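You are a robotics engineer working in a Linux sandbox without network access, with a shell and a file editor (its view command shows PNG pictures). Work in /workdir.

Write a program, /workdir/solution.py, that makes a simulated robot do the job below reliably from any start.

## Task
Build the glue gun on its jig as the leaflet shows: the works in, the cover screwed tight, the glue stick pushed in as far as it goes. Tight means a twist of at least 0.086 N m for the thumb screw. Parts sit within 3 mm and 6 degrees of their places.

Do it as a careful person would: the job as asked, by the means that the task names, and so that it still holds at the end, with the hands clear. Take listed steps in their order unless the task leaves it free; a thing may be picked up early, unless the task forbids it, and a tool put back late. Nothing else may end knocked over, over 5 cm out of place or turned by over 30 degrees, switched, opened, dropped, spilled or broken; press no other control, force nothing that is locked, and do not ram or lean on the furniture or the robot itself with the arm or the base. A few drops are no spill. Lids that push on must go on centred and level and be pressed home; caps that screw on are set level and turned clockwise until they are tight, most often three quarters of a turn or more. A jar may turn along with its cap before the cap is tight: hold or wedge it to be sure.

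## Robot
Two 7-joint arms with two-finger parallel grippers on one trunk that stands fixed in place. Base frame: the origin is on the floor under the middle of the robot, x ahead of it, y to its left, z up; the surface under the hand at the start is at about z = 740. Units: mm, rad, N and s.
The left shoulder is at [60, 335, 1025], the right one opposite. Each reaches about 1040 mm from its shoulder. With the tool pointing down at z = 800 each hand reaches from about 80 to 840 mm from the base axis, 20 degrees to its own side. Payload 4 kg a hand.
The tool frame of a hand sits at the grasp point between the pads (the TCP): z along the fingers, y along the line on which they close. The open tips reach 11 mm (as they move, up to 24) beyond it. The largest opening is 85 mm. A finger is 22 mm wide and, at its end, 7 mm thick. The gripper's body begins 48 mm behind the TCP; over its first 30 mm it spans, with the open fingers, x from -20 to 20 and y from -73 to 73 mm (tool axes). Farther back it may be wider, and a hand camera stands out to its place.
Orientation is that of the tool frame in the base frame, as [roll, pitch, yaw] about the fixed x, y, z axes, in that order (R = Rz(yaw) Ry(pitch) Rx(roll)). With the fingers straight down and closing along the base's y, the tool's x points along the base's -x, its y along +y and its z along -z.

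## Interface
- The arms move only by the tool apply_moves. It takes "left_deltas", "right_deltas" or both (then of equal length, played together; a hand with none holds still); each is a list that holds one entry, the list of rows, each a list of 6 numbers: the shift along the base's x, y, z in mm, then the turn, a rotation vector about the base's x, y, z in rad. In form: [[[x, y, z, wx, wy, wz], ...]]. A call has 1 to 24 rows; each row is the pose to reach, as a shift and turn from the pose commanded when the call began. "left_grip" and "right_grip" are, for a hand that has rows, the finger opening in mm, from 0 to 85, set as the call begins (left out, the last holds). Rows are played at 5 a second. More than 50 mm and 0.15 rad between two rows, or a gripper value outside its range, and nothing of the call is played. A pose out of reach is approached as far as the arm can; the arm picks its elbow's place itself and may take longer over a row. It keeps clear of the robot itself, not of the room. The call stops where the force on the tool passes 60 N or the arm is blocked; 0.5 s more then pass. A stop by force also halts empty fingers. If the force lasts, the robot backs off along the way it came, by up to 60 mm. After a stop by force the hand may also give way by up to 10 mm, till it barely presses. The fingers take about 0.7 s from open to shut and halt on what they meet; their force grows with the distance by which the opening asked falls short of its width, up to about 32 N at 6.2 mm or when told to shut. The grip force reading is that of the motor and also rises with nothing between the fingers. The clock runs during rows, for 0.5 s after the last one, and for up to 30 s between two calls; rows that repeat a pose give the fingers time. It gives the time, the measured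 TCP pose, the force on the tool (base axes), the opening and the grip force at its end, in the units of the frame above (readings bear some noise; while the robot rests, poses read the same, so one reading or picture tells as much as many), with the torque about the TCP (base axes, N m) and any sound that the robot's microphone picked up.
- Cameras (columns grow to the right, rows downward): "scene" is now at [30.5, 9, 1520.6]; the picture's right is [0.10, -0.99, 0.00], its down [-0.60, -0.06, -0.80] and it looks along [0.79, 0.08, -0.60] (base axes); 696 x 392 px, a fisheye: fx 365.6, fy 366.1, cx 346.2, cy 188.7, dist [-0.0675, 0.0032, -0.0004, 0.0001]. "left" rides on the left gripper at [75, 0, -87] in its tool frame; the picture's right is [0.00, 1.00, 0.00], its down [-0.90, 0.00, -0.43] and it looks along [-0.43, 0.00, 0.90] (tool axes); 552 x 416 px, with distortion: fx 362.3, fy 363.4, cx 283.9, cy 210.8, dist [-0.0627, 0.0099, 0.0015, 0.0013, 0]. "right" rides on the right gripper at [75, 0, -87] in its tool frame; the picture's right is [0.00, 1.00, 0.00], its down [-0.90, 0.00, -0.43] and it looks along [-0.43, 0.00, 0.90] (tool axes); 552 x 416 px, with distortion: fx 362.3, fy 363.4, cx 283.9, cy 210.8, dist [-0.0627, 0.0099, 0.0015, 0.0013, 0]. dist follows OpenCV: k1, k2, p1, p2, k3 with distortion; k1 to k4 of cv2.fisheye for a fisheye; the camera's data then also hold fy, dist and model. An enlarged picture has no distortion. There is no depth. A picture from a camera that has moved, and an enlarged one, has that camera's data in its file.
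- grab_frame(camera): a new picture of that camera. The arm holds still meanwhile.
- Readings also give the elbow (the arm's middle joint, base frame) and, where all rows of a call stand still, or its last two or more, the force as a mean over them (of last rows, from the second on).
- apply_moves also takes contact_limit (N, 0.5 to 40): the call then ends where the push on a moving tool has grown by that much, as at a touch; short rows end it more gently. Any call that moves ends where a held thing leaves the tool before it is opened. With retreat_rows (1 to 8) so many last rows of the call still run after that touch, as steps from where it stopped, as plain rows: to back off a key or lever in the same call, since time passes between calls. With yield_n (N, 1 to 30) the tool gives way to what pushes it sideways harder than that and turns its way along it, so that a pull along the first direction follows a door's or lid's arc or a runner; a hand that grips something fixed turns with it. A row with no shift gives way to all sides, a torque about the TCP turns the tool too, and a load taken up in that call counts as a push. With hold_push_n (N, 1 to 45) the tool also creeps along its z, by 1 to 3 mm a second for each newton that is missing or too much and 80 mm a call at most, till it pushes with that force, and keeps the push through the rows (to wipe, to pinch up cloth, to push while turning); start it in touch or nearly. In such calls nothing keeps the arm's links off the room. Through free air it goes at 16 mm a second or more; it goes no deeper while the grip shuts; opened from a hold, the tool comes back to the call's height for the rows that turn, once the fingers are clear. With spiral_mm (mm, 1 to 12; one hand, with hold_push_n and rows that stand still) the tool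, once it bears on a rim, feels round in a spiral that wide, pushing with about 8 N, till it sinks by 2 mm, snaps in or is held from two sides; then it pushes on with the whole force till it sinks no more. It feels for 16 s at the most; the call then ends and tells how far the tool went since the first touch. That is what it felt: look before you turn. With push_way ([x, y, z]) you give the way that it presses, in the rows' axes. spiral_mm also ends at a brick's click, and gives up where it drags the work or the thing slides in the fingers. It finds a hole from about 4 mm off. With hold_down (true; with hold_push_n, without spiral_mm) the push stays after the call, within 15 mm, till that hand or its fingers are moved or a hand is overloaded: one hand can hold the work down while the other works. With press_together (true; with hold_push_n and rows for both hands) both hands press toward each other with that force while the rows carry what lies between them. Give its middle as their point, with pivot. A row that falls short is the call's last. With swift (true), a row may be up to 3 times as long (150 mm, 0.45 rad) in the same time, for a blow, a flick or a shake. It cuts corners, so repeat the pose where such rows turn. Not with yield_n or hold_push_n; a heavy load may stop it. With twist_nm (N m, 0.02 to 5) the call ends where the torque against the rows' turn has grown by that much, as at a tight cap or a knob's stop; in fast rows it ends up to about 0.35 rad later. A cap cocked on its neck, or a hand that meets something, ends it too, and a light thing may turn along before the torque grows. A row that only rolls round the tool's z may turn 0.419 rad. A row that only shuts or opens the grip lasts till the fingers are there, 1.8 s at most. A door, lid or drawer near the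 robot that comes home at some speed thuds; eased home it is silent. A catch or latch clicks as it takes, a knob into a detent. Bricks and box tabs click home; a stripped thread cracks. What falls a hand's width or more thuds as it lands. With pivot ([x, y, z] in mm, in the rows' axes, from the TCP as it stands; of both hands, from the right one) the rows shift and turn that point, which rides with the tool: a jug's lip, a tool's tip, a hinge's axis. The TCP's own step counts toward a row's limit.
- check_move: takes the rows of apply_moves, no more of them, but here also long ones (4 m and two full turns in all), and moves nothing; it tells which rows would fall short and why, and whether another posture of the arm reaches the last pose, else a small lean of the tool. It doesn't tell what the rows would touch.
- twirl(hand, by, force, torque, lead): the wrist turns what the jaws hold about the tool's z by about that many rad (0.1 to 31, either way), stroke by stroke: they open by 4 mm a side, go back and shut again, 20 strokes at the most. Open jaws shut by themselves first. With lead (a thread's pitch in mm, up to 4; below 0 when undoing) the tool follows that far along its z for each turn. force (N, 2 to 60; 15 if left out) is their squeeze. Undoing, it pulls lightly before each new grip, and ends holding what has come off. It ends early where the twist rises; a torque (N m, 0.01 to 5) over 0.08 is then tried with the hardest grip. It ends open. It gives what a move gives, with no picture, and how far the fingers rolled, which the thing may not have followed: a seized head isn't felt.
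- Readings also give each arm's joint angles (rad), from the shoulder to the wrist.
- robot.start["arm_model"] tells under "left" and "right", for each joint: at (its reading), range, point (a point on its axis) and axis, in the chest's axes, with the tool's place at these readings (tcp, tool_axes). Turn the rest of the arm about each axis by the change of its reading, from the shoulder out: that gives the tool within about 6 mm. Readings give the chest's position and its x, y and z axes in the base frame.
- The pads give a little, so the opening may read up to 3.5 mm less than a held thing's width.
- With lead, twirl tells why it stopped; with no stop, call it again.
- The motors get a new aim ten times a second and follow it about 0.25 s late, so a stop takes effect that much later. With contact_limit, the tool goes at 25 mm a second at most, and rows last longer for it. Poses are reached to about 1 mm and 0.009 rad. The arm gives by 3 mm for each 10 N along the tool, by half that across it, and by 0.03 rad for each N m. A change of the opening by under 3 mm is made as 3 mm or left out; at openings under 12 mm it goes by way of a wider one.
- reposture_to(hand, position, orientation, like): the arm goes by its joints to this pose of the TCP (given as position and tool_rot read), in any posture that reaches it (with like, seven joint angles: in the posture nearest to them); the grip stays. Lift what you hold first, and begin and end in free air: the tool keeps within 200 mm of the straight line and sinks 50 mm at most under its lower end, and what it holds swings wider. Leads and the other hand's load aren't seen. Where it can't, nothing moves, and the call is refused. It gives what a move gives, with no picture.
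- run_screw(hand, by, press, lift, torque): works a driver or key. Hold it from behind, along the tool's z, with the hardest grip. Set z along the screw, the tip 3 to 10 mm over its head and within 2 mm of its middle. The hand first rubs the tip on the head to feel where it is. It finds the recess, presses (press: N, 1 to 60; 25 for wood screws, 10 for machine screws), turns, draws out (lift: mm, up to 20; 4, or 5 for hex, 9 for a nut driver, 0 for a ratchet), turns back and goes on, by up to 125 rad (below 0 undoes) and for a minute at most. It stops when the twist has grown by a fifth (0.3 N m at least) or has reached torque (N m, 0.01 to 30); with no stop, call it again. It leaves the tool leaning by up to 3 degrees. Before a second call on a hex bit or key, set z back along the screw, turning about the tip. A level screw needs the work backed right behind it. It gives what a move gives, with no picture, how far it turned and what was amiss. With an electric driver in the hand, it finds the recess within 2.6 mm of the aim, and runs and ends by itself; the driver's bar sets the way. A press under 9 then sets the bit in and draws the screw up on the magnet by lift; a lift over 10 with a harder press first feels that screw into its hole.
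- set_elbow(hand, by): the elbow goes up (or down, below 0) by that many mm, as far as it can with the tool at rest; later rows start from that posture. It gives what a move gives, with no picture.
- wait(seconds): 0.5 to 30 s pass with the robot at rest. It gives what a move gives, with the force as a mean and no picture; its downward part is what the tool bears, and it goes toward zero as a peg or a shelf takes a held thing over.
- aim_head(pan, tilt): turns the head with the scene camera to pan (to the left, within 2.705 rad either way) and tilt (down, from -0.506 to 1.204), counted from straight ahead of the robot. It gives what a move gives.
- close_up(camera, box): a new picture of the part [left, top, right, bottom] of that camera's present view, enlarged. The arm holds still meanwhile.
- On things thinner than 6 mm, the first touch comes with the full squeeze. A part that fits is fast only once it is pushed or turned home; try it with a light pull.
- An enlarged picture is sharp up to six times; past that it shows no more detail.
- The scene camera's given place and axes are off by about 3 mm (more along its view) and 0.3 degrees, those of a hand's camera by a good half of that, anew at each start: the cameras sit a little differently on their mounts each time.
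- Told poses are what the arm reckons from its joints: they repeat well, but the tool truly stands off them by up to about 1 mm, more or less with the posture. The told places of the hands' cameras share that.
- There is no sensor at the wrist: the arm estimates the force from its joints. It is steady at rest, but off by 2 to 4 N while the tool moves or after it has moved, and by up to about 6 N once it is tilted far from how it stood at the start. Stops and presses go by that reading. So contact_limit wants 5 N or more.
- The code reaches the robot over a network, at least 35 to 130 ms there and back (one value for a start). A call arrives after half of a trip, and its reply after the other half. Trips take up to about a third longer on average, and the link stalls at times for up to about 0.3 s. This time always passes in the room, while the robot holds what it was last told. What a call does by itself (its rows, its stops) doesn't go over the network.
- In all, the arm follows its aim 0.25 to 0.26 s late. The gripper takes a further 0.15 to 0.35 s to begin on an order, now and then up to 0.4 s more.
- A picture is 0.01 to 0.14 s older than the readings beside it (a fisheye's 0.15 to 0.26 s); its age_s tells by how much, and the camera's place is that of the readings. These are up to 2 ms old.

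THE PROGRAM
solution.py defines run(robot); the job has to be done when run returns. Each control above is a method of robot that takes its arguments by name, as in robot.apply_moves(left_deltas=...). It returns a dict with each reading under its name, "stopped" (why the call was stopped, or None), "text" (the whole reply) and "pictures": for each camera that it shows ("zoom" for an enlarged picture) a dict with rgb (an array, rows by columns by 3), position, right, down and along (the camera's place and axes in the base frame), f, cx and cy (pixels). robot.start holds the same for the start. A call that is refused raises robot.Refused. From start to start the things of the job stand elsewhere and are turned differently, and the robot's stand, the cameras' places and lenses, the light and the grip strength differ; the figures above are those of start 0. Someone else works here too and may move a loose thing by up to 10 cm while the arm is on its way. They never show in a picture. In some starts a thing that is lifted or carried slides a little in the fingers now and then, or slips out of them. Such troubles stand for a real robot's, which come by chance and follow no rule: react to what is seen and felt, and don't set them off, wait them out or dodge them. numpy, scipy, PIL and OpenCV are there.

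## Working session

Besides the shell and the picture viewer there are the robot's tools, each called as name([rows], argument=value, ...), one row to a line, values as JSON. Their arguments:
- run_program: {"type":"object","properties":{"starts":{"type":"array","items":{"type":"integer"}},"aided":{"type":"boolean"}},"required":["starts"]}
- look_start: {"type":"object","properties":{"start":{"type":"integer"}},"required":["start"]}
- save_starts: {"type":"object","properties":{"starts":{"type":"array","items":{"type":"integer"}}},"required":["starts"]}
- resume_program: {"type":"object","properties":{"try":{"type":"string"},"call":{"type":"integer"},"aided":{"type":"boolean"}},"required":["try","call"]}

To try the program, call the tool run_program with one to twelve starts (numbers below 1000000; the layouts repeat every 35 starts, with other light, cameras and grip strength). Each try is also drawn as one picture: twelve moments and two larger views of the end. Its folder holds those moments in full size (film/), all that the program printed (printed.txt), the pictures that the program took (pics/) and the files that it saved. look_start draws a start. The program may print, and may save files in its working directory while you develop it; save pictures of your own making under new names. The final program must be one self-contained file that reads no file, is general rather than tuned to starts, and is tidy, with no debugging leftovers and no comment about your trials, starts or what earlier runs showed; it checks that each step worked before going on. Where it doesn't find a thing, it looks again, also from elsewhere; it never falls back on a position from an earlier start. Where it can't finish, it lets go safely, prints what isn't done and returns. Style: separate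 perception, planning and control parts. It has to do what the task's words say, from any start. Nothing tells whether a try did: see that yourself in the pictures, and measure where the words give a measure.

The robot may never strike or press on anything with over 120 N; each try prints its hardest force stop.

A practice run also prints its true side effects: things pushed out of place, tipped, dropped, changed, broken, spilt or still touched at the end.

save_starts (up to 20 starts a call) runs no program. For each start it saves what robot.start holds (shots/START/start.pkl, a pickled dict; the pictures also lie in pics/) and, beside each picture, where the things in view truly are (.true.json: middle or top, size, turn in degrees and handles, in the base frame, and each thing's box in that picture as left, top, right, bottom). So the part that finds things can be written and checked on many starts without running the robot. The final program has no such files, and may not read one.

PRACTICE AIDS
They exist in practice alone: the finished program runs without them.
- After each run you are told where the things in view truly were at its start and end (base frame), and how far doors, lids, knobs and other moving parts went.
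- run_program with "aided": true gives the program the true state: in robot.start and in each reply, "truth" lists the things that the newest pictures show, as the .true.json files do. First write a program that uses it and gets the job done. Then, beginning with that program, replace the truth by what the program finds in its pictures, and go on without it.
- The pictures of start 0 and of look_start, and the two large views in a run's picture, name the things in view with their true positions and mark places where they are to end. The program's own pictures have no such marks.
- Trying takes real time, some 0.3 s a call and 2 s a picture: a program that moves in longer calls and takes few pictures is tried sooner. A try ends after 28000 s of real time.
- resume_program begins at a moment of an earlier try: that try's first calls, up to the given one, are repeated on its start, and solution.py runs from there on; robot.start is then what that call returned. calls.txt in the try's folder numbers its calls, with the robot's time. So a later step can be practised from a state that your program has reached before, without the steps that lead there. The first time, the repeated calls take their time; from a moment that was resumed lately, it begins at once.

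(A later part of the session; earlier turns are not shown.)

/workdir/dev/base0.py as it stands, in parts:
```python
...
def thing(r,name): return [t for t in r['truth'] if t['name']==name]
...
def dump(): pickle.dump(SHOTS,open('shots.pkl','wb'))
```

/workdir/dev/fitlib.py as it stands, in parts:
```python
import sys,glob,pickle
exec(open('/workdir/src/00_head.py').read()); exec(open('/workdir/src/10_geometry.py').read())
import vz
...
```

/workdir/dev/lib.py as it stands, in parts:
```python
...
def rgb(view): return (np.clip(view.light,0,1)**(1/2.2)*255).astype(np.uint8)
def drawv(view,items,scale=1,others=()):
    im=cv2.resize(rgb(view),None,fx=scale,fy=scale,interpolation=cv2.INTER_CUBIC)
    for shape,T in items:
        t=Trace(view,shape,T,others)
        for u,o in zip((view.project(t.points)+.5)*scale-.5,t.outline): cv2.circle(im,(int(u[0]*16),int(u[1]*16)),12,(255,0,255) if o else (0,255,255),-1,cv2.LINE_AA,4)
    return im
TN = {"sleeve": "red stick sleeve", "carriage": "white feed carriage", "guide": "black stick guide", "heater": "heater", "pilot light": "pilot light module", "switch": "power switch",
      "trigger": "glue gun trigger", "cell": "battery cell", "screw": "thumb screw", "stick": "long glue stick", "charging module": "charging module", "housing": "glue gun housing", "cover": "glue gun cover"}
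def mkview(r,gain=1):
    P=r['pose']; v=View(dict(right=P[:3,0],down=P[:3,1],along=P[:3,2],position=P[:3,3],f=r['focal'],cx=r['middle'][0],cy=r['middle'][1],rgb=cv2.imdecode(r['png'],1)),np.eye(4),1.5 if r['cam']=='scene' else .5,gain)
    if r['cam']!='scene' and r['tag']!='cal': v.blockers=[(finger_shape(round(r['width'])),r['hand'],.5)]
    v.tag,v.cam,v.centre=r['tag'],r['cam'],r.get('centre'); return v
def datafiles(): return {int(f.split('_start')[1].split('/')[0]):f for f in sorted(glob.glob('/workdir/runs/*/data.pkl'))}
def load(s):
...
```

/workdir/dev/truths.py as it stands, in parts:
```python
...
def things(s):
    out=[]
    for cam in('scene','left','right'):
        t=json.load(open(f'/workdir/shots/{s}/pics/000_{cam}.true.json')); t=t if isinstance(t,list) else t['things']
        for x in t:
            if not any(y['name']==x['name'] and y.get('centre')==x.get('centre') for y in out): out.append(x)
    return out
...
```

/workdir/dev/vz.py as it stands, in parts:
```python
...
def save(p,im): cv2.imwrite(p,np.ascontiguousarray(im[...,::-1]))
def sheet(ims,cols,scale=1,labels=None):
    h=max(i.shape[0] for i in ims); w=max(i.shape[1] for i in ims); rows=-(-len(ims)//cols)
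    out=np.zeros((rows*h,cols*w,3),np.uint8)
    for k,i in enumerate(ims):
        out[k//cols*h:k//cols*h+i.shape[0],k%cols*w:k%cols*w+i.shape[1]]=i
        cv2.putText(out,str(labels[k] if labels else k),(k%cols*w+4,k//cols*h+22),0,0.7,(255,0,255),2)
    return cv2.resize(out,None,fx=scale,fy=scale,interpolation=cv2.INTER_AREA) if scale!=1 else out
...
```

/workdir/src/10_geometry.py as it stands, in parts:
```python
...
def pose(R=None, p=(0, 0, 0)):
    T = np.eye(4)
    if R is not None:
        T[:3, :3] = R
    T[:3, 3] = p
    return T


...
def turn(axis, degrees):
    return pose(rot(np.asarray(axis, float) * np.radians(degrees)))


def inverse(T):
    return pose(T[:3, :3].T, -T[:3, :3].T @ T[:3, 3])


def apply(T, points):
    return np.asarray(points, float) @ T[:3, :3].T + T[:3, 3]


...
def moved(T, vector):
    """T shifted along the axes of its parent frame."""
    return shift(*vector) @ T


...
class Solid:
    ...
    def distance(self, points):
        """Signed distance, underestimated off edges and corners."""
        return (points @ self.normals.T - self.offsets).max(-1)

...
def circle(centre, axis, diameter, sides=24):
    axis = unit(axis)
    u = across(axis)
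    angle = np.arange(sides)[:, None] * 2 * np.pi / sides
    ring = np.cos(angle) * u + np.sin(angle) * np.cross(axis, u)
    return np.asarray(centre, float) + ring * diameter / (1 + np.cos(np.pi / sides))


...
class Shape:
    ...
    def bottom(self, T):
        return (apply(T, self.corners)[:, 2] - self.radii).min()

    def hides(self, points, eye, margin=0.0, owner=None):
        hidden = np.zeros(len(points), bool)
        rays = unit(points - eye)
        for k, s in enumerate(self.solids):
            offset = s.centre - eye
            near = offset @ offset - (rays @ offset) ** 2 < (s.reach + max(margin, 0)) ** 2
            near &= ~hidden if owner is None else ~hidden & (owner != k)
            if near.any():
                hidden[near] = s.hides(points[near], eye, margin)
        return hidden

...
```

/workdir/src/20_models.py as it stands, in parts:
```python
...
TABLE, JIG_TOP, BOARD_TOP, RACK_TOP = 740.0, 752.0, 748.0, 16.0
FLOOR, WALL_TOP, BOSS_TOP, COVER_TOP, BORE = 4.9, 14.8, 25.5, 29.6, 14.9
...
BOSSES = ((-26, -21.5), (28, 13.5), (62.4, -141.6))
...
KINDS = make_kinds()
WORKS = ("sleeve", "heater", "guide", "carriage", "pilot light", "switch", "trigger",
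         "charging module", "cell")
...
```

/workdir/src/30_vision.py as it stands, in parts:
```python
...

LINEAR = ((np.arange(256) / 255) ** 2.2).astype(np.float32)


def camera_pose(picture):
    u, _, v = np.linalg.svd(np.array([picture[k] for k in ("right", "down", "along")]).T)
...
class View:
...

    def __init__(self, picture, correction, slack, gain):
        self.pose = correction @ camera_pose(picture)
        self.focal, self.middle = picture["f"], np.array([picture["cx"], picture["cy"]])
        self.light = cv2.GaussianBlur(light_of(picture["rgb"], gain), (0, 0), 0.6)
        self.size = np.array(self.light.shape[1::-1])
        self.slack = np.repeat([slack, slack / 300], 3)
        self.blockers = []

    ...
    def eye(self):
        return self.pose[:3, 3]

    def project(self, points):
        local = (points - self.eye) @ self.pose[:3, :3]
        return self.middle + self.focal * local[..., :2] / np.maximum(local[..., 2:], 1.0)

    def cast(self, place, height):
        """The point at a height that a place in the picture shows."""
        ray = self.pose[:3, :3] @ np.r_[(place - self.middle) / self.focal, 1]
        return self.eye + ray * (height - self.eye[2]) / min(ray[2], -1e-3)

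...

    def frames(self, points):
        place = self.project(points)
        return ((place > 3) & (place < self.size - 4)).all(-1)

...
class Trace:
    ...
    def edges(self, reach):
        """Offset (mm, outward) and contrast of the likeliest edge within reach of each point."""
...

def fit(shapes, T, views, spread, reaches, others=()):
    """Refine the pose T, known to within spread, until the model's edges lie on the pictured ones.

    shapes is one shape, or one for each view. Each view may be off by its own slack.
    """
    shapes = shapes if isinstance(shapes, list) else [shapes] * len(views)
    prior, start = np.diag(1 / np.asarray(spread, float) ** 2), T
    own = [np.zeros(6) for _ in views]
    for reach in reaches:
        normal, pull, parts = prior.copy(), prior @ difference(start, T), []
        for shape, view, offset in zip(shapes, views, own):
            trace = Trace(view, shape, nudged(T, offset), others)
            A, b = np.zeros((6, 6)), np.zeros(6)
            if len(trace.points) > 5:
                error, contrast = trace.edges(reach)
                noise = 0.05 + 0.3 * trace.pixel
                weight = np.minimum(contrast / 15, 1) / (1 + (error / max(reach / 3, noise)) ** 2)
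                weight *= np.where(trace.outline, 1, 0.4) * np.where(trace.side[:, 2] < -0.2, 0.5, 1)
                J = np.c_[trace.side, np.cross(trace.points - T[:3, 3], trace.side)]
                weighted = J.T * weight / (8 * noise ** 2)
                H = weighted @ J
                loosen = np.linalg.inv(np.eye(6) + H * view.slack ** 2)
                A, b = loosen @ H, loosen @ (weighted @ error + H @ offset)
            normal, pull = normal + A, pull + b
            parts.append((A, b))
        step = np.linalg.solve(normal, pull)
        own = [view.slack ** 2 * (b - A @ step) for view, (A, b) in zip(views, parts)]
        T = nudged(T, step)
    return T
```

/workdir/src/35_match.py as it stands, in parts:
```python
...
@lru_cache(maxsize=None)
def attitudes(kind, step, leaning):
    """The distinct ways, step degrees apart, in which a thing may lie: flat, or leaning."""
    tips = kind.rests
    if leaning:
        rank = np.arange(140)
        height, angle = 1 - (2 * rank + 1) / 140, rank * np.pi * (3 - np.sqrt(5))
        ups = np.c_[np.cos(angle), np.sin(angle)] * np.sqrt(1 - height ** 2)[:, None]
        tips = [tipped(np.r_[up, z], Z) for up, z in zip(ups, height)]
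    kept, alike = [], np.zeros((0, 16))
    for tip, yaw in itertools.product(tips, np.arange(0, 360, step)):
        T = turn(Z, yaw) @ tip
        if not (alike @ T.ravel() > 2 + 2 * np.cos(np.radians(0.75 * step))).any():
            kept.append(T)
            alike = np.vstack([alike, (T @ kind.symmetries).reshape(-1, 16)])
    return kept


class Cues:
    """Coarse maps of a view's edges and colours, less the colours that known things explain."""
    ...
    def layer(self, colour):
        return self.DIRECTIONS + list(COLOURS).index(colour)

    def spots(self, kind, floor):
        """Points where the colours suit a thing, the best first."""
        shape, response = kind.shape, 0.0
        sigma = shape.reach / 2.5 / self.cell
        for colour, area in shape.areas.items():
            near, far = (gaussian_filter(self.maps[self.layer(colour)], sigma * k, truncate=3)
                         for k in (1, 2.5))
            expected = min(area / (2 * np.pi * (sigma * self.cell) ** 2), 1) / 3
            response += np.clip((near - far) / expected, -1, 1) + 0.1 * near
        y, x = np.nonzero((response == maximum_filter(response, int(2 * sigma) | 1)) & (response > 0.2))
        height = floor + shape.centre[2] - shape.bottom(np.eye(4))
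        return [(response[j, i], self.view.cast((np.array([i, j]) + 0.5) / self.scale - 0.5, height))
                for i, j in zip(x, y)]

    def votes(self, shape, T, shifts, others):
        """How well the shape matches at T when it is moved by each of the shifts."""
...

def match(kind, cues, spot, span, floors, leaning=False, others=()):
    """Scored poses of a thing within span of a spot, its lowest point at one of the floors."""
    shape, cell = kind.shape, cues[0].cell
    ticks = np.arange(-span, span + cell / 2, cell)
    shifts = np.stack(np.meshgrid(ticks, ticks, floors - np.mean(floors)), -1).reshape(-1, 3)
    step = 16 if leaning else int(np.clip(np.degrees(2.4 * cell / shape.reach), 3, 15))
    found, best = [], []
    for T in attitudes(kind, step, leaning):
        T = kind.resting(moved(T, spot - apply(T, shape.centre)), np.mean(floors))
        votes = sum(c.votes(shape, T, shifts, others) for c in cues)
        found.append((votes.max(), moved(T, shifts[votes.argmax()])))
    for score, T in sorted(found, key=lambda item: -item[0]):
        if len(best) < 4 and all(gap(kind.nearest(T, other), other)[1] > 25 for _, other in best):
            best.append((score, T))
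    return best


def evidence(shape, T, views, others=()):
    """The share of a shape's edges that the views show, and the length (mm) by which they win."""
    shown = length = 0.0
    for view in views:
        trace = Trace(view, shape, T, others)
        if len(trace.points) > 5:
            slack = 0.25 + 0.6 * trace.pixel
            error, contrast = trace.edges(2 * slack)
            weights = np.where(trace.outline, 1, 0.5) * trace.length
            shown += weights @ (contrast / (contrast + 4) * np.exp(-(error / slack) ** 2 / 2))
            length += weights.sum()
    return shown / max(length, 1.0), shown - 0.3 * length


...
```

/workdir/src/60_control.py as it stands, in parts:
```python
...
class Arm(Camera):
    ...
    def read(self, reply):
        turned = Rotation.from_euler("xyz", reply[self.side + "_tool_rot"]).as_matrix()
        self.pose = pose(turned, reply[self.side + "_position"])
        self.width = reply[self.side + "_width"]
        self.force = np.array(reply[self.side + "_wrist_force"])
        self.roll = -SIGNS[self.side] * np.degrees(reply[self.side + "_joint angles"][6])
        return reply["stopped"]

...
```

```bash
cd /workdir && cat > src/40_survey.py <<'E'


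# ======================================================================================
# Perception: where the things are
# ======================================================================================


class Thing:
    """One of the things of the job, and the pose in which it was last seen."""

    def __init__(self, name, kind):
        self.name, self.kind, self.shape = name, kind, kind.shape
        self.pose, self.placed = None, False
        self.misses = []

    @property
    def centre(self):
        return apply(self.pose, self.shape.centre)

    def overlaps(self, shape, T):
        """Whether a good part of the shape at T lies inside this thing."""
        core = apply(inverse(self.pose) @ T, 0.6 * shape.points[::5] + 0.4 * shape.solids[0].centre)
        return (np.min([s.distance(core) for s in self.shape.solids], axis=0) < 1).mean() > 0.25


class World:
    def __init__(self):
        self.things = {name: Thing(name, KINDS[name]) for name in KINDS if name != "screw"}
        self.screws = [Thing(f"screw {i + 1}", KINDS["screw"]) for i in range(len(BOSSES))]
        self.things.update({screw.name: screw for screw in self.screws})

    def __getitem__(self, name):
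        return self.things[name]

    def known(self, *left_out):
        return [t for t in self.things.values() if t.pose is not None and t not in left_out]

    def bodies(self, *left_out):
        return [(t.shape, t.pose) for t in self.known(*left_out)]

    def near(self, point, radius, *left_out):
        return [t for t in self.known(*left_out)
                if np.linalg.norm(apply(t.pose, t.shape.points) - point, axis=1).min() < radius]

    def blockers(self, thing, point):
        """What may hide a thing that lies at the point; whatever it stands on is trimmed a little."""
        return [(t.shape, t.pose, -1.0 if t.name in FIXTURES else 0.0)
                for t in self.near(point, thing.shape.reach + 25, thing)]


class Relief:
    """How high things reach above each spot of the table, with a margin around them."""

    CORNER, CELL, CELLS = np.array([200, -650]), 0.5, (1400, 2600)

    def __init__(self, bodies, margin):
        solids = [(apply(T, s.corners), s.radius + margin) for shape, T in bodies for s in shape.solids]
        ring = circle((0, 0, 0), Z, 2, 12)[:, :2]
        self.heights = np.full(self.CELLS[::-1], TABLE + margin, np.float32)
        for corners, radius in sorted(solids, key=lambda solid: solid[0][:, 2].max() + solid[1]):
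            grown = (corners[:, None, :2] + ring * radius).reshape(-1, 2)
            hull = cv2.convexHull(np.round((grown - self.CORNER) / self.CELL).astype(np.int32))
            cv2.fillConvexPoly(self.heights, hull, corners[:, 2].max() + radius)

    @classmethod
    def cells(cls, points):
        x, y = (np.clip((points[..., i] - cls.CORNER[i]) / cls.CELL + 0.5, 0, cls.CELLS[i] - 1)
                .astype(np.int32) for i in (0, 1))
        return y * cls.CELLS[0] + x

    def settled(self, kind, T, eye):
        """The pose at which a thing that looks like T from the eye lies on something."""
        ray = apply(T, kind.shape.centre) - eye
        for floor in (COVER_TOP + JIG_TOP, *FLOORS):
            T = moved(T, ray * (floor - kind.shape.base(T)) / ray[2])
            if (self.heights.take(self.cells(apply(T, kind.shape.points))) > floor - 4.5).mean() > 0.12:
                break
        return T


def in_reach(point):
    return 280 < point[0] < 900 and abs(point[1]) < 620


def find_large(thing, floor, world, wide, look, spots=None):
    """Find a large thing in the wide picture, and measure it in an enlarged one."""
    kind, span = thing.kind, 160 if spots else 40
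    spots = spots or [spot for _, spot in wide.spots(kind, floor) if in_reach(spot)]
    found = [item for spot in spots for item in match(kind, [wide], spot, span, [floor])
             if not any(t.overlaps(kind.shape, item[1]) for t in world.known(thing))]
    best, least = None, 0.0
    for _, T in sorted(found, key=lambda item: -item[0])[:2]:
        centre = apply(T, kind.shape.centre)
        view, others = look(centre, 1.15 * kind.shape.reach), world.blockers(thing, centre)
        T = fit(kind.shape, T, [view], (8, 8, 0.01, 1e-4, 1e-4, 0.1), FAR_REACHES, others)
        length = evidence(kind.shape, T, [view], others)[1]
        if length > least:
            best, least = T, length
    thing.pose = best
    return best is not None


def find_fixtures(world, wide, look):
    """Find the housing on its jig, the cover, the boards and the leaflet; returns what is missing."""
    cues = Cues(wide, wide.cast(wide.middle, TABLE), 4.0)
    for name, floor in (("housing", JIG_TOP), ("cover", BOARD_TOP), ("right board", TABLE),
                        ("left board", TABLE)):
        if world[name].pose is None:
            find_large(world[name], floor, world, cues, look)
    gun = world["jig"].pose = world["housing"].pose
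    if gun is not None and world["leaflet"].pose is None:
        find_large(world["leaflet"], TABLE, world, cues, look, [gun[:3, 3] + (200, 0, 100)])
    return [name for name in FIXTURES if world[name].pose is None]


def find_parts(world, parts, views):
    """Find the parts anywhere in the views, by their colours and then by their edges."""
    kinds, others = {part.kind for part in parts}, world.known(*parts)
    bodies, found = world.bodies(*parts), []
    relief = Relief(bodies, 0.0)
    hiding = [(t.shape, t.pose, -1.0) for t in others if t.name in ("leaflet", "cover", "housing")]
    cues = [Cues(view, view.cast(view.size / 2, BOARD_TOP), 1.2, bodies) for view in views]
    for kind in kinds:
        misses = [miss for part in parts if part.kind is kind for miss in part.misses]
        spots = [(response, spot, c) for c in cues for response, spot in c.spots(kind, BOARD_TOP)
                 if in_reach(spot) and c.view is min(views, key=lambda v: v.off_centre(spot))]
        for _, spot, c in sorted(spots, key=lambda item: -item[0])[:7]:
            for _, T in match(kind, [c], spot, 6 + 0.45 * kind.shape.reach, [BOARD_TOP])[:2]:
                T = relief.settled(kind, T, c.view.eye)
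                T = fit(kind.shape, T, [c.view], (2, 2, 0.01, 1e-4, 1e-4, 0.1), (2, 1.5, 1, 1))
                if all(np.linalg.norm(apply(T, kind.shape.centre) - miss) > 12 for miss in misses):
                    found.append((c.votes(kind.shape, T, np.zeros((1, 3)), hiding)[0], kind, T))
    missing = list(parts)
    for score, kind, T in sorted(found, key=lambda item: -item[0]):
        part = next((part for part in missing if part.kind is kind), None)
        taken = any(p.overlaps(kind.shape, T) for p in others if p.name not in FIXTURES)
        if part and score > 0.5 * kind.shape.reach and not taken:
            part.pose, part.score = T, score
            missing.remove(part)
            others.append(part)
    find_parts.found = found
    return missing
E
python - <<'E'
p='/workdir/src/20_models.py'; s=open(p).read()
s=s.replace('''WORKS = (''','''FIXTURES = ("jig", "housing", "leaflet", "left board", "right board")
FLOORS = (BOARD_TOP + RACK_TOP, JIG_TOP + FLOOR, JIG_TOP, BOARD_TOP, TABLE)
WORKS = (''')
open(p,'w').write(s)
p='/workdir/src/10_geometry.py'; s=open(p).read()
s=s.replace('''    def hides(self, points, eye, margin=0.0, owner=None):''','''    def base(self, T):
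        """The lowest height of the main body, which comes first among the solids."""
        return apply(T, self.solids[0].corners)[:, 2].min() - self.solids[0].radius

    def hides(self, points, eye, margin=0.0, owner=None):''')
open(p,'w').write(s)
p='/workdir/src/30_vision.py'; s=open(p).read()
s=s.replace('''    def frames(self, points):''','''    def off_centre(self, point):
        return abs(self.project(point) / self.size - 0.5).max()

    def frames(self, points):''')
s=s.replace('''LINEAR = ((np.arange(256) / 255) ** 2.2).astype(np.float32)
''','''LINEAR = ((np.arange(256) / 255) ** 2.2).astype(np.float32)
NEAR_REACHES = (2, 1.5, 1, 1, 0.6, 0.4, 0.3)
FAR_REACHES = (10, 8, 6, 4, 3, *NEAR_REACHES)
''')
open(p,'w').write(s)
p='/workdir/src/35_match.py'; s=open(p).read()
s=s.replace("np.meshgrid(ticks, ticks, floors - np.mean(floors))","np.meshgrid(ticks, ticks, np.subtract(floors, np.mean(floors)))")
s=s.replace('''        height = floor + shape.centre[2] - shape.bottom(np.eye(4))
''','''        height = floor + min(shape.centre[2] - shape.bottom(np.eye(4)), 12)
''')
open(p,'w').write(s)
E
cat > dev/q3.py <<'E'
exec(open('/workdir/dev/lib.py').read())
from multiprocessing import Pool
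cv2.setNumThreads(1)
def one(s):
    V,T=load(s); t=time.time(); W=World(); msg=[]
    def look(c,r): return V[8] if r>250 else min(V[5:8],key=lambda v:v.off_centre(c))
    miss=find_fixtures(W,V[0],look); t1=time.time()
    hv=[v for v in V if v.tag=='housing']; H=W['housing']
    G=fit(H.shape,H.pose,hv,(8,8,.3,1e-4,1e-4,.03),FAR_REACHES); off=(G[:3,3]-H.pose[:3,3])*(1,1,0); e=evidence(H.shape,G,hv)
    for x in W.known(): x.pose=moved(x.pose,off)
    for v in V[:9]: v.pose=moved(v.pose,off)
    H.pose=W['jig'].pose=G
    parts=[x for x in W.things.values() if x.pose is None]; t2=time.time(); miss2=find_parts(W,parts,V[1:5]); t3=time.time()
    msg.append('%d off %s housing share %.2f missing %s %s  %.1fs %.1fs'%(s,off[:2].round(1),e[0],miss,[m.name for m in miss2],t1-t,t3-t2))
    for x in W.known():
        tr=[y for y in T if y['name']==TN.get(x.kind.name) and 'centre' in y]
        if not tr: continue
        d=min((x.centre-y['centre'] for y in tr),key=np.linalg.norm)
        alt=[f[0] for f in find_parts.found if f[1] is x.kind and not any(p.overlaps(x.shape,f[2]) for p in W.known() if p.kind is x.kind)]
        sc=getattr(x,'score',0)
        if x.name not in('housing','cover') and (np.abs(d).max()>5 or (alt and max(alt)>.6*sc)): msg.append('   %s d %s score %.0f alt %.0f'%(x.name,d.round(),sc,max(alt,default=0)))
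    im=np.hstack([drawv(v,W.bodies())[100:620] for v in (V[3],V[2])])
    return s,msg,im,{x.name:x.pose for x in W.known()},{x.name:getattr(x,'score',0) for x in W.known()}
with Pool(2) as p: R=p.map(one,[int(a) for a in sys.argv[1:]] or list(datafiles()),1)
for r in R: print('\n'.join(r[1]))
for n in R[0][4]: print(n,[int(r[4].get(n,-1)) for r in R]) if R[0][4][n] else 0
pickle.dump({r[0]:r[3] for r in R},open('/workdir/data/worlds.pkl','wb'))
vz.save('/workdir/tmp/a.png',vz.sheet([r[2] for r in R],3,.48,[r[0] for r in R]))
E
OMP_NUM_THREADS=1 timeout 550 python dev/q3.py 2>&1 | tail -70
```

```text
   carriage d [-7. -2.  4.] score 60 alt 55
   pilot light d [-7. -4.  4.] score 37 alt 30
   switch d [-15.  -7.  12.] score 78 alt 25
   cell d [-11.  -4.  12.] score 133 alt 38
   stick d [ 16. -22. -19.] score 206 alt 40
   screw 1 d [ 16.  -7. -24.] score 51 alt 26
   screw 2 d [  95. -230.    0.] score 28 alt 26
   screw 3 d [231. 242.  28.] score 26 alt 26
42 off [-4.1  1.9] housing share 0.46 missing ['right board'] ['right board']  4.2s 10.4s
   pilot light d [-7. -6. 12.] score 40 alt 17
   stick d [ 22.  -8. -19.] score 258 alt 43
   screw 1 d [ 108. -261.    0.] score 29 alt 25
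   screw 2 d [ 68. -43.   0.] score 26 alt 25
   screw 3 d [ 49. -49.   0.] score 25 alt 25
43 off [-1.6  2.4] housing share 0.70 missing [] []  4.7s 7.8s
   heater d [-7. -2.  4.] score 101 alt 36
   carriage d [-7. -2.  4.] score 64 alt 44
   pilot light d [-7. -3.  4.] score 50 alt 24
   switch d [-6. -3.  4.] score 88 alt 25
   trigger d [-8. -2.  7.] score 57 alt 34
   stick d [-3. 33.  5.] score 122 alt 25
   screw 2 d [127. 232.  24.] score 33 alt 26
   screw 3 d [34. 83. 12.] score 27 alt 26
44 off [-3.3 -2.8] housing share 0.64 missing ['right board'] ['right board']  4.1s 10.5s
   heater d [ 5.  2. -8.] score 126 alt 41
   guide d [ 4.  2. -8.] score 90 alt 33
   carriage d [ 5.  2. -8.] score 62 alt 40
   pilot light d [ 4.  3. -8.] score 39 alt 28
   switch d [ 3.  3. -8.] score 75 alt 30
   trigger d [ 4. -0. -7.] score 137 alt 35
   stick d [ 22.  -7. -19.] score 253 alt 59
48 off [-1.4 -0.3] housing share 0.68 missing [] []  4.9s 8.4s
   sleeve d [-10.  -5.   4.] score 86 alt 27
   heater d [-12.  -5.   9.] score 107 alt 28
   guide d [-5. -2.  0.] score 84 alt 34
   carriage d [-9. -4.  4.] score 63 alt 39
   pilot light d [-9. -6.  4.] score 48 alt 32
   switch d [-7. -5.  4.] score 89 alt 32
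   trigger d [-7. -4.  5.] score 158 alt 43
   charging module d [-8. -5.  4.] score 79 alt 12
   stick d [-9. -7.  5.] score 233 alt 43
   screw 2 d [177. 239.  28.] score 29 alt 27
   screw 3 d [100.  -1.  12.] score 28 alt 27
49 off [-3.5  2.8] housing share 0.46 missing [] []  5.0s 7.9s
   carriage d [-1. -1.  4.] score 68 alt 42
   stick d [  6. -21.  -3.] score 180 alt 55
   screw 2 d [ 110. -284.    0.] score 29 alt 24
   screw 3 d [ 147. -281.    0.] score 25 alt 24
57 off [2.6 2.2] housing share 0.77 missing ['left board', 'right board'] ['left board', 'right board']  4.8s 8.3s
   sleeve d [ 4.  2. -8.] score 92 alt 14
   heater d [ 5.  2. -8.] score 110 alt 39
   carriage d [ 5.  2. -8.] score 66 alt 32
   pilot light d [ 5.  2. -8.] score 41 alt 30
   trigger d [ 5.  1. -7.] score 135 alt 37
   stick d [ 23.  -6. -19.] score 257 alt 138
   screw 2 d [ 19.  -9. -24.] score 49 alt 33
   screw 3 d [ 19.  -8. -24.] score 48 alt 33
sleeve [85, 96, 100, 96, 96, 105, 92, 98, 85, 86, 98, 92]
heater [98, 83, 114, 112, 91, 79, 87, 100, 125, 107, 119, 109]
guide [87, 91, 80, 73, 100, 90, 85, 79, 90, 84, 100, 79]
carriage [45, 61, 50, 59, 54, 59, 63, 63, 61, 62, 67, 65]
pilot light [44, 49, 50, 39, 44, 37, 39, 50, 38, 47, 41, 40]
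switch [98, 83, 74, 91, 85, 77, 77, 87, 75, 88, 81, 76]
trigger [139, 71, 69, 160, 125, 116, 146, 57, 137, 157, 86, 135]
charging module [86, 71, 42, 76, 87, 76, 87, 70, 87, 79, 77, 82]
cell [161, 168, 176, 155, 144, 133, 175, 173, 167, 163, 175, 164]
stick [223, 268, 235, 218, 260, 205, 258, 121, 252, 232, 180, 257]
screw 1 [50, 30, 78, 51, 73, 51, 28, 58, 73, 73, 70, 71]
screw 2 [30, 26, 51, 30, 28, 28, 26, 32, 59, 28, 29, 49]
screw 3 [28, 25, 49, 27, 26, 26, 25, 26, 54, 28, 25, 48]
```

View /workdir/tmp/a.png

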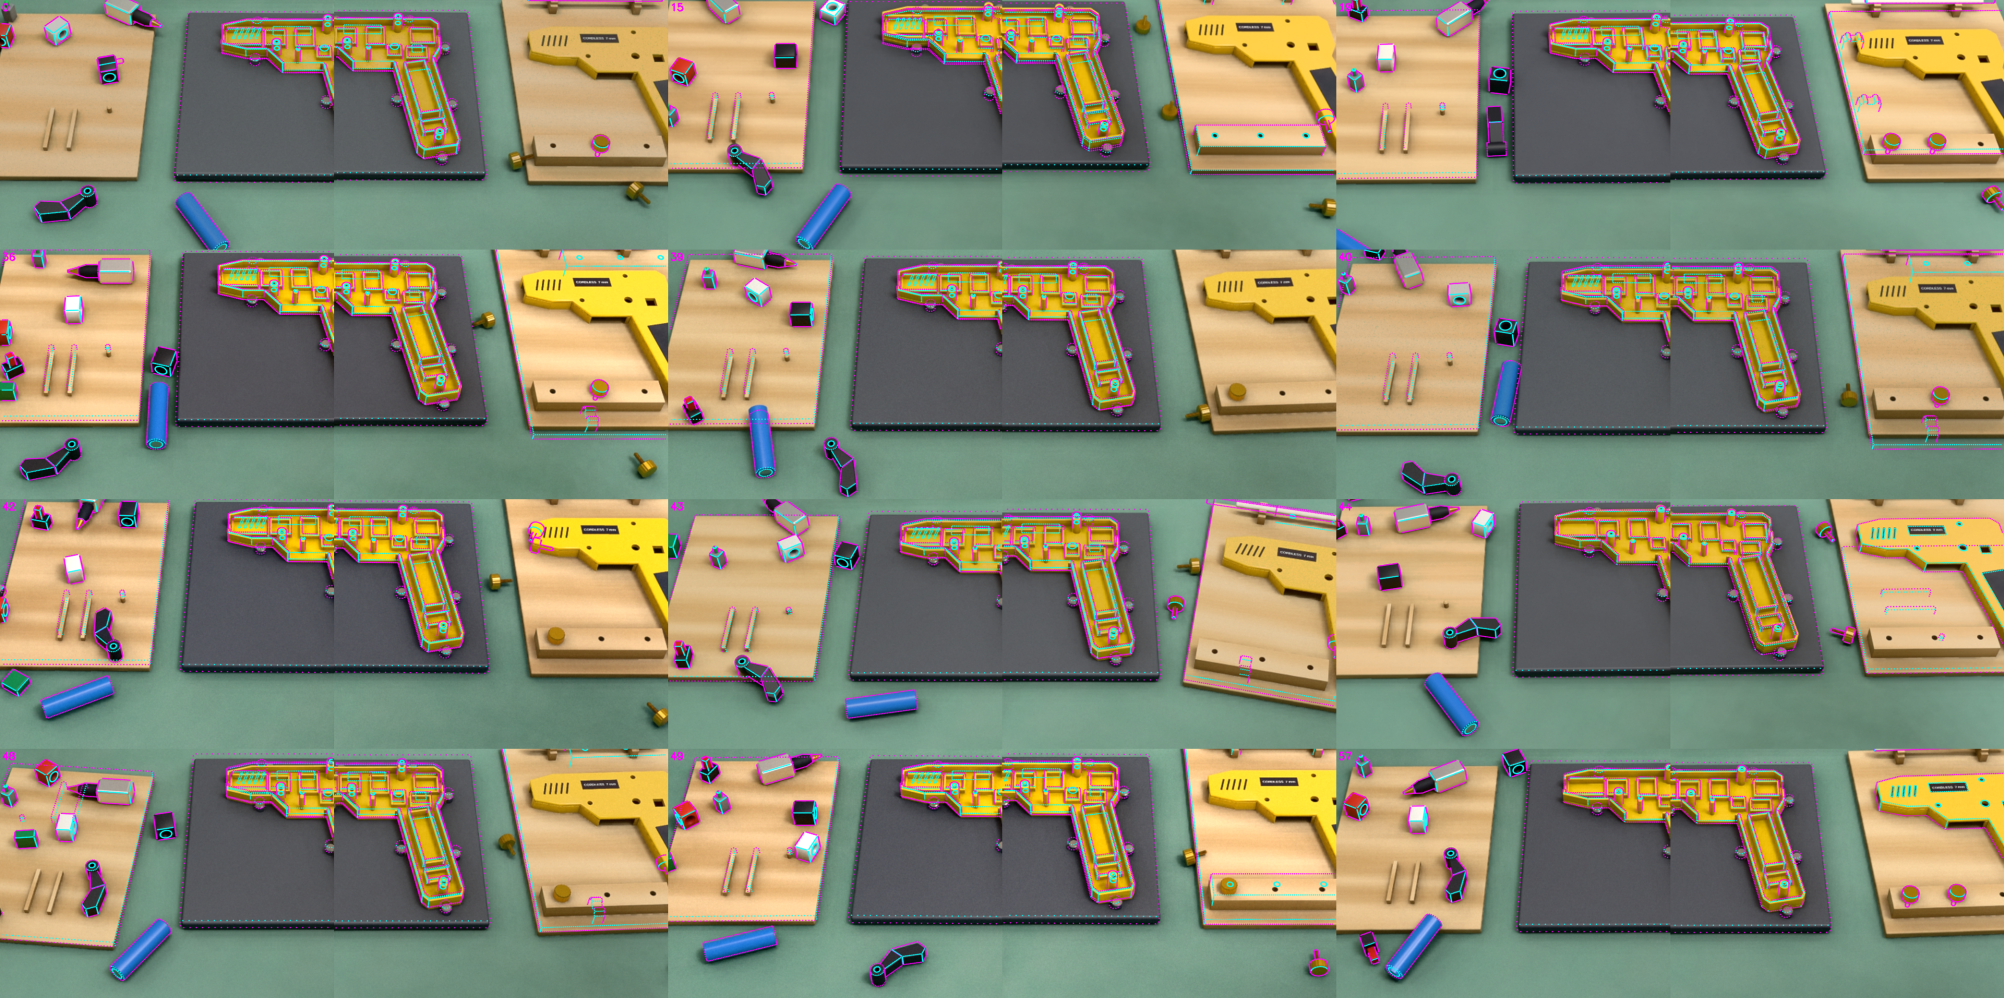

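```bash
cd /workdir && python - <<'E'
p='/workdir/src/30_vision.py'; s=open(p).read()
s=s.replace("def __init__(self, picture, correction, slack, gain):","def __init__(self, picture, correction, gain):")
s=s.replace("        self.slack = np.repeat([slack, slack / 300], 3)\n","")
s=s.replace("def fit(shapes, T, views, spread, reaches, others=()):","def fit(shapes, T, views, spread, reaches, others=(), slack=0.0):")
s=s.replace("shapes is one shape, or one for each view. Each view may be off by its own slack.","shapes is one shape, or one for each view. Each view may be off by slack on its own.")
s=s.replace("    own = [np.zeros(6) for _ in views]\n","    own, play = [np.zeros(6) for _ in views], np.repeat([slack, slack / 300], 3) ** 2\n")
s=s.replace("H * view.slack ** 2","H * play").replace("own = [view.slack ** 2 * (b - A @ step) for view, (A, b) in zip(views, parts)]","own = [play * (b - A @ step) for A, b in parts]")
s=s.replace("FAR_REACHES = (10, 8, 6, 4, 3, *NEAR_REACHES)","FAR_REACHES = (4, 3, *NEAR_REACHES)")
open(p,'w').write(s)
p='/workdir/dev/lib.py'; s=open(p).read()
s=s.replace("1.5 if r['cam']=='scene' else .5,gain)","gain)")
open(p,'w').write(s)
p='/workdir/src/35_match.py'; s=open(p).read()
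s=s.replace('''def attitudes(kind, step, leaning):
    """The distinct ways, step degrees apart, in which a thing may lie: flat, or leaning."""
    tips = kind.rests
    if leaning:
        rank = np.arange(140)
''','''def attitudes(kind, cell, leaning=False):
    """The ways in which a thing may lie, flat or leaning, that differ on a map of that cell size."""
    step, tips = np.clip(np.degrees(2.4 * cell / kind.shape.reach), 3, 15), kind.rests
    if leaning:
        step, rank = 16.0, np.arange(140)
''')
s=s.replace("def match(kind, cues, spot, span, floors, leaning=False, others=()):","def match(kind, cues, spot, span, floors, turned, others=()):")
s=s.replace("    step = 16 if leaning else int(np.clip(np.degrees(2.4 * cell / shape.reach), 3, 15))\n","")
s=s.replace("    for T in attitudes(kind, step, leaning):\n","    for T in turned:\n")
s=s.replace('''def evidence(''','''def refine(kind, T, views, span, degrees, rise, others=()):
    """Measure a thing that has shifted by up to span, and turned a little, from the pose T."""
    shape, centre = kind.shape, apply(T, kind.shape.centre)
    cell = np.clip(shape.reach / 90, 0.8, 1.5)
    count = int(np.radians(degrees) * shape.reach / (2 * cell) + 0.5)
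    turned = [turn(Z, degrees * i / max(count, 1)) @ T for i in range(-count, count + 1)]
    cues = [Cues(view, centre, cell) for view in views]
    T = match(kind, cues, centre, span, [shape.bottom(T)], turned, others)[0][1]
    spread = (2, 2, rise, 1e-3, 1e-3, 3 / shape.reach)
    return fit(shape, T, views, spread, (3, *NEAR_REACHES), others, 0.3 * (len(views) - 1))


def evidence(''')
open(p,'w').write(s)
p='/workdir/src/40_survey.py'; s=open(p).read()
a=s.index("def find_large"); b=s.index("def find_parts")
s=s[:a]+'''def find_large(thing, floor, rivals, world, wide, look, spots=None):
    """Find a large thing in the wide picture, apart from its rivals, and measure it enlarged."""
    kind, span = thing.kind, 160 if spots else 40
    spots = spots or [spot for _, spot in wide.spots(kind, floor) if in_reach(spot)]
    found = [(score, T) for spot in spots
             for score, T in match(kind, [wide], spot, span, [floor], attitudes(kind, wide.cell))
             if all(np.linalg.norm(apply(T, kind.shape.centre) - t.centre) > 90 for t in rivals)]
    thing.pose, least = None, 0.0
    for score, T in sorted(found, key=lambda item: -item[0])[:2]:
        if score > 0.6 * max(item[0] for item in found):
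            centre = apply(T, kind.shape.centre)
            view, others = look(centre, 1.15 * kind.shape.reach), world.blockers(thing, centre)
            T = refine(kind, T, [view], 12, 3, 4, others)
            length = evidence(kind.shape, T, [view], others)[1]
            if length > least:
                ray = centre - view.eye
                thing.pose, least = moved(T, ray * (floor - kind.shape.bottom(T)) / ray[2]), length


def find_fixtures(world, wide, look):
    """Find the housing on its jig, the cover, the boards and the leaflet."""
    cues = Cues(wide, wide.cast(wide.middle, TABLE), 4.0)
    for name, floor, rival in (("housing", JIG_TOP, "cover"), ("cover", BOARD_TOP, "housing"),
                               ("right board", TABLE, "left board"),
                               ("left board", TABLE, "right board")):
        if world[name].pose is None:
            rivals = [t for t in world.known() if t.name == rival]
            find_large(world[name], floor, rivals, world, cues, look)
    gun = world["jig"].pose = world["housing"].pose
    if gun is not None and world["leaflet"].pose is None:
        find_large(world["leaflet"], TABLE, [], world, cues, look, [gun[:3, 3] + (200, 0, 100)])


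'''+s[b:]
s=s.replace("for _, T in match(kind, [c], spot, 6 + 0.45 * kind.shape.reach, [BOARD_TOP])[:2]:","span = 6 + 0.45 * kind.shape.reach\n            for _, T in match(kind, [c], spot, span, [BOARD_TOP], attitudes(kind, c.cell))[:2]:")
open(p,'w').write(s)
p='/workdir/dev/q3.py'; s=open(p).read()
s=s.replace("miss=find_fixtures(W,V[0],look);","find_fixtures(W,V[0],look); miss=[n for n in FIXTURES+('cover',) if W[n].pose is None];")
s=s.replace("G=fit(H.shape,H.pose,hv,(8,8,.3,1e-4,1e-4,.03),FAR_REACHES)","G=refine(H.kind,H.pose,hv,12,1.5,.3)")
open(p,'w').write(s)
E
OMP_NUM_THREADS=1 timeout 550 python dev/q3.py 2>&1 | tail -70
```

```text
   heater d [-5. -0.  4.] score 108 alt 42
   carriage d [-5. -1.  4.] score 52 alt 38
   switch d [-6. -0.  4.] score 76 alt 29
   trigger d [-0.  0.  0.] score 66 alt 43
   charging module d [-7. -1.  4.] score 45 alt 18
   stick d [-4. -7.  5.] score 201 alt 36
   screw 2 d [1. 0. 0.] score 48 alt 31
   screw 3 d [1. 0. 0.] score 48 alt 31
36 off [-2.4 -2.5] housing share 0.75 missing [] []  3.4s 7.4s
   screw 3 d [-0.  0.  0.] score 49 alt 30
39 off [3.4 2.6] housing share 0.78 missing [] []  3.4s 7.3s
   carriage d [-2. -2.  4.] score 53 alt 33
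   screw 3 d [-0.  1.  0.] score 48 alt 30
40 off [ 7.9 -0.5] housing share 0.77 missing [] []  3.2s 7.4s
   carriage d [-3. -2.  4.] score 60 alt 54
   pilot light d [-4. -4.  4.] score 37 alt 28
   cell d [-8. -4. 12.] score 137 alt 38
   stick d [ -5. -11.   5.] score 219 alt 40
   screw 3 d [1. 1. 0.] score 45 alt 31
42 off [-6.5  2.1] housing share 0.76 missing [] []  3.3s 7.4s
   heater d [-4. -2.  4.] score 85 alt 51
   pilot light d [-10.  -6.  12.] score 39 alt 13
   stick d [-6.  3.  5.] score 223 alt 43
   screw 3 d [ 105. -275.    0.] score 30 alt 27
43 off [1.4 2.4] housing share 0.71 missing [] []  3.6s 7.1s
   carriage d [-4. -2.  4.] score 62 alt 44
   trigger d [-5. -2.  7.] score 49 alt 35
   stick d [-2. 16.  5.] score 168 alt 26
   screw 3 d [130. 233.  24.] score 32 alt 30
44 off [-3.5 -3. ] housing share 0.66 missing [] []  3.1s 7.2s
   heater d [-7. -0.  4.] score 123 alt 45
   guide d [-6. -1.  4.] score 91 alt 33
   carriage d [-6.  0.  4.] score 62 alt 41
   pilot light d [-7. -1.  4.] score 42 alt 29
   switch d [-8. -1.  4.] score 75 alt 31
   trigger d [-6. -2.  5.] score 135 alt 33
48 off [ 2.8 -0.5] housing share 0.69 missing [] []  3.7s 7.6s
   sleeve d [-6. -5.  4.] score 86 alt 26
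   pilot light d [-5. -6.  4.] score 47 alt 30
   switch d [-2. -5.  4.] score 90 alt 32
   charging module d [-4. -6.  4.] score 79 alt 13
   stick d [-5. -9.  5.] score 220 alt 44
   screw 3 d [-0.  0.  0.] score 44 alt 31
49 off [-6.3  3.2] housing share 0.80 missing [] []  4.0s 7.7s
   carriage d [-4. -0.  4.] score 69 alt 43
   switch d [-5. -2.  4.] score 83 alt 34
   stick d [ -4. -20.   5.] score 173 alt 67
   screw 2 d [-8.  3. 10.] score 45 alt 26
   screw 3 d [ 108. -272.    0.] score 31 alt 26
57 off [3.9 2. ] housing share 0.78 missing [] []  4.2s 7.5s
   sleeve d [-5. -3.  4.] score 93 alt 10
   heater d [-5. -2.  4.] score 102 alt 41
   pilot light d [-6. -2.  4.] score 42 alt 28
   charging module d [-10.  -7.  12.] score 83 alt 6
   stick d [-2.  1.  5.] score 225 alt 138
   screw 2 d [ 2. -1.  0.] score 48 alt 33
   screw 3 d [247. 297.  11.] score 33 alt 33
sleeve [86, 97, 101, 96, 96, 106, 95, 99, 85, 86, 97, 93]
heater [99, 98, 108, 112, 89, 82, 85, 100, 123, 109, 125, 102]
guide [89, 92, 81, 73, 100, 91, 87, 78, 91, 84, 99, 78]
carriage [40, 60, 52, 70, 53, 59, 62, 62, 62, 63, 68, 64]
pilot light [42, 48, 50, 40, 44, 36, 38, 51, 42, 46, 43, 41]
switch [98, 80, 75, 90, 85, 79, 76, 88, 74, 89, 83, 78]
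trigger [139, 69, 66, 158, 124, 123, 148, 48, 134, 159, 139, 138]
charging module [87, 71, 44, 82, 87, 77, 87, 71, 87, 78, 78, 83]
cell [165, 165, 177, 162, 142, 136, 175, 172, 165, 164, 180, 167]
stick [221, 216, 201, 228, 242, 219, 223, 168, 248, 220, 172, 224]
screw 1 [60, 73, 79, 74, 74, 71, 69, 70, 73, 73, 72, 71]
screw 2 [49, 57, 48, 55, 54, 61, 53, 58, 59, 59, 44, 47]
screw 3 [30, 51, 47, 48, 48, 44, 30, 32, 53, 44, 30, 32]
```

```bash
cd /workdir && sed -i 's/> floor - 4.5).mean() > 0.12/> floor - 2).mean() > 0.12/' src/40_survey.py && sed -i 's/^FLOORS = .*/FLOORS = (BOARD_TOP + RACK_TOP, BOARD_TOP + 12, JIG_TOP + FLOOR, JIG_TOP, BOARD_TOP, TABLE)/' src/20_models.py && cat > dev/q1.py <<'E'
exec(open('/workdir/dev/lib.py').read())
WS=pickle.load(open('/workdir/data/worlds.pkl','rb')); ims=[]
for s in (0,42,43,49,57):
    V,T=load(s); W=World()
    for n in FIXTURES+('cover',): W[n].pose=WS[s][n]
    off=(WS[s]['housing'][:3,3]-refine(KINDS['housing'],WS[s]['housing'],[V[6]],12,1,.01)[:3,3])*(1,1,0)
    for v in V[:9]: v.pose=moved(v.pose,off)
    k=KINDS['screw']
    for y in T:
        if y['name']=='thumb screw' and min(np.linalg.norm(apply(WS[s]['screw %d'%i],k.shape.centre)-y['centre']) for i in (1,2,3))>6:
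            p=np.array(y['centre']); v=min(V[1:5],key=lambda v:v.off_centre(p)); c=Cues(v,p,1.2,W.bodies())
            sp=sorted(c.spots(k,748),key=lambda x:-x[0]); print(s,p,y.get('tilt'),[(round(float(r),2),int(np.linalg.norm(q-p))) for r,q in sp[:9]],[round(m[0]) for m in match(k,[c],p,10,[748],attitudes(k,1.2))])
            u=v.project(p); m=cv2.resize((c.maps[c.layer('brass')]*255).astype(np.uint8),tuple(v.size))
            ims+=[cv2.resize(cv2.getRectSubPix(i,(120,120),tuple(u)),(240,240)) for i in (rgb(v),np.dstack([m]*3))]
vz.save('/workdir/tmp/a.png',vz.sheet(ims,6))
E
python dev/q1.py
```

```text
0 [ 588. -172.  749.] 98 [(1.06, 107), (1.06, 261), (1.06, 78), (0.94, 22), (0.92, 35), (0.89, 16), (0.77, 96), (0.73, 74), (0.71, 244)] [41, 26, 19, 17]
42 [ 543. -200.  761.] 0 [(1.08, 122), (1.06, 11), (1.05, 273), (1.05, 91), (0.95, 45), (0.91, 18), (0.88, 226), (0.84, 197), (0.23, 107)] [43, 29, 29, 27]
43 [ 711. -122.  748.] 90 [(1.07, 66), (1.06, 151), (1.06, 140), (1.05, 17), (1.04, 189), (1.01, 147), (1.0, 152), (1.0, 155), (0.74, 99)] [57, 24, 17, 16]
49 [ 593. -150.  761.] 0 [(1.07, 111), (1.06, 288), (1.06, 54), (0.94, 194), (0.9, 19), (0.89, 225), (0.88, 30), (0.86, 11), (0.3, 103)] [46, 38, 32, 26]
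49 [ 648. -125.  750.] 101 [(1.08, 170), (1.06, 16), (1.06, 228), (0.99, 147), (0.97, 51), (0.95, 197), (0.92, 72), (0.92, 89), (0.25, 97)] [45, 29, 24, 19]
57 [ 593. -210.  761.] 0 [(1.06, 271), (1.01, 230), (0.99, 52), (0.93, 13), (0.93, 198), (0.9, 17), (0.83, 30), (0.78, 70), (0.32, 43)] [46, 33, 27, 25]
```

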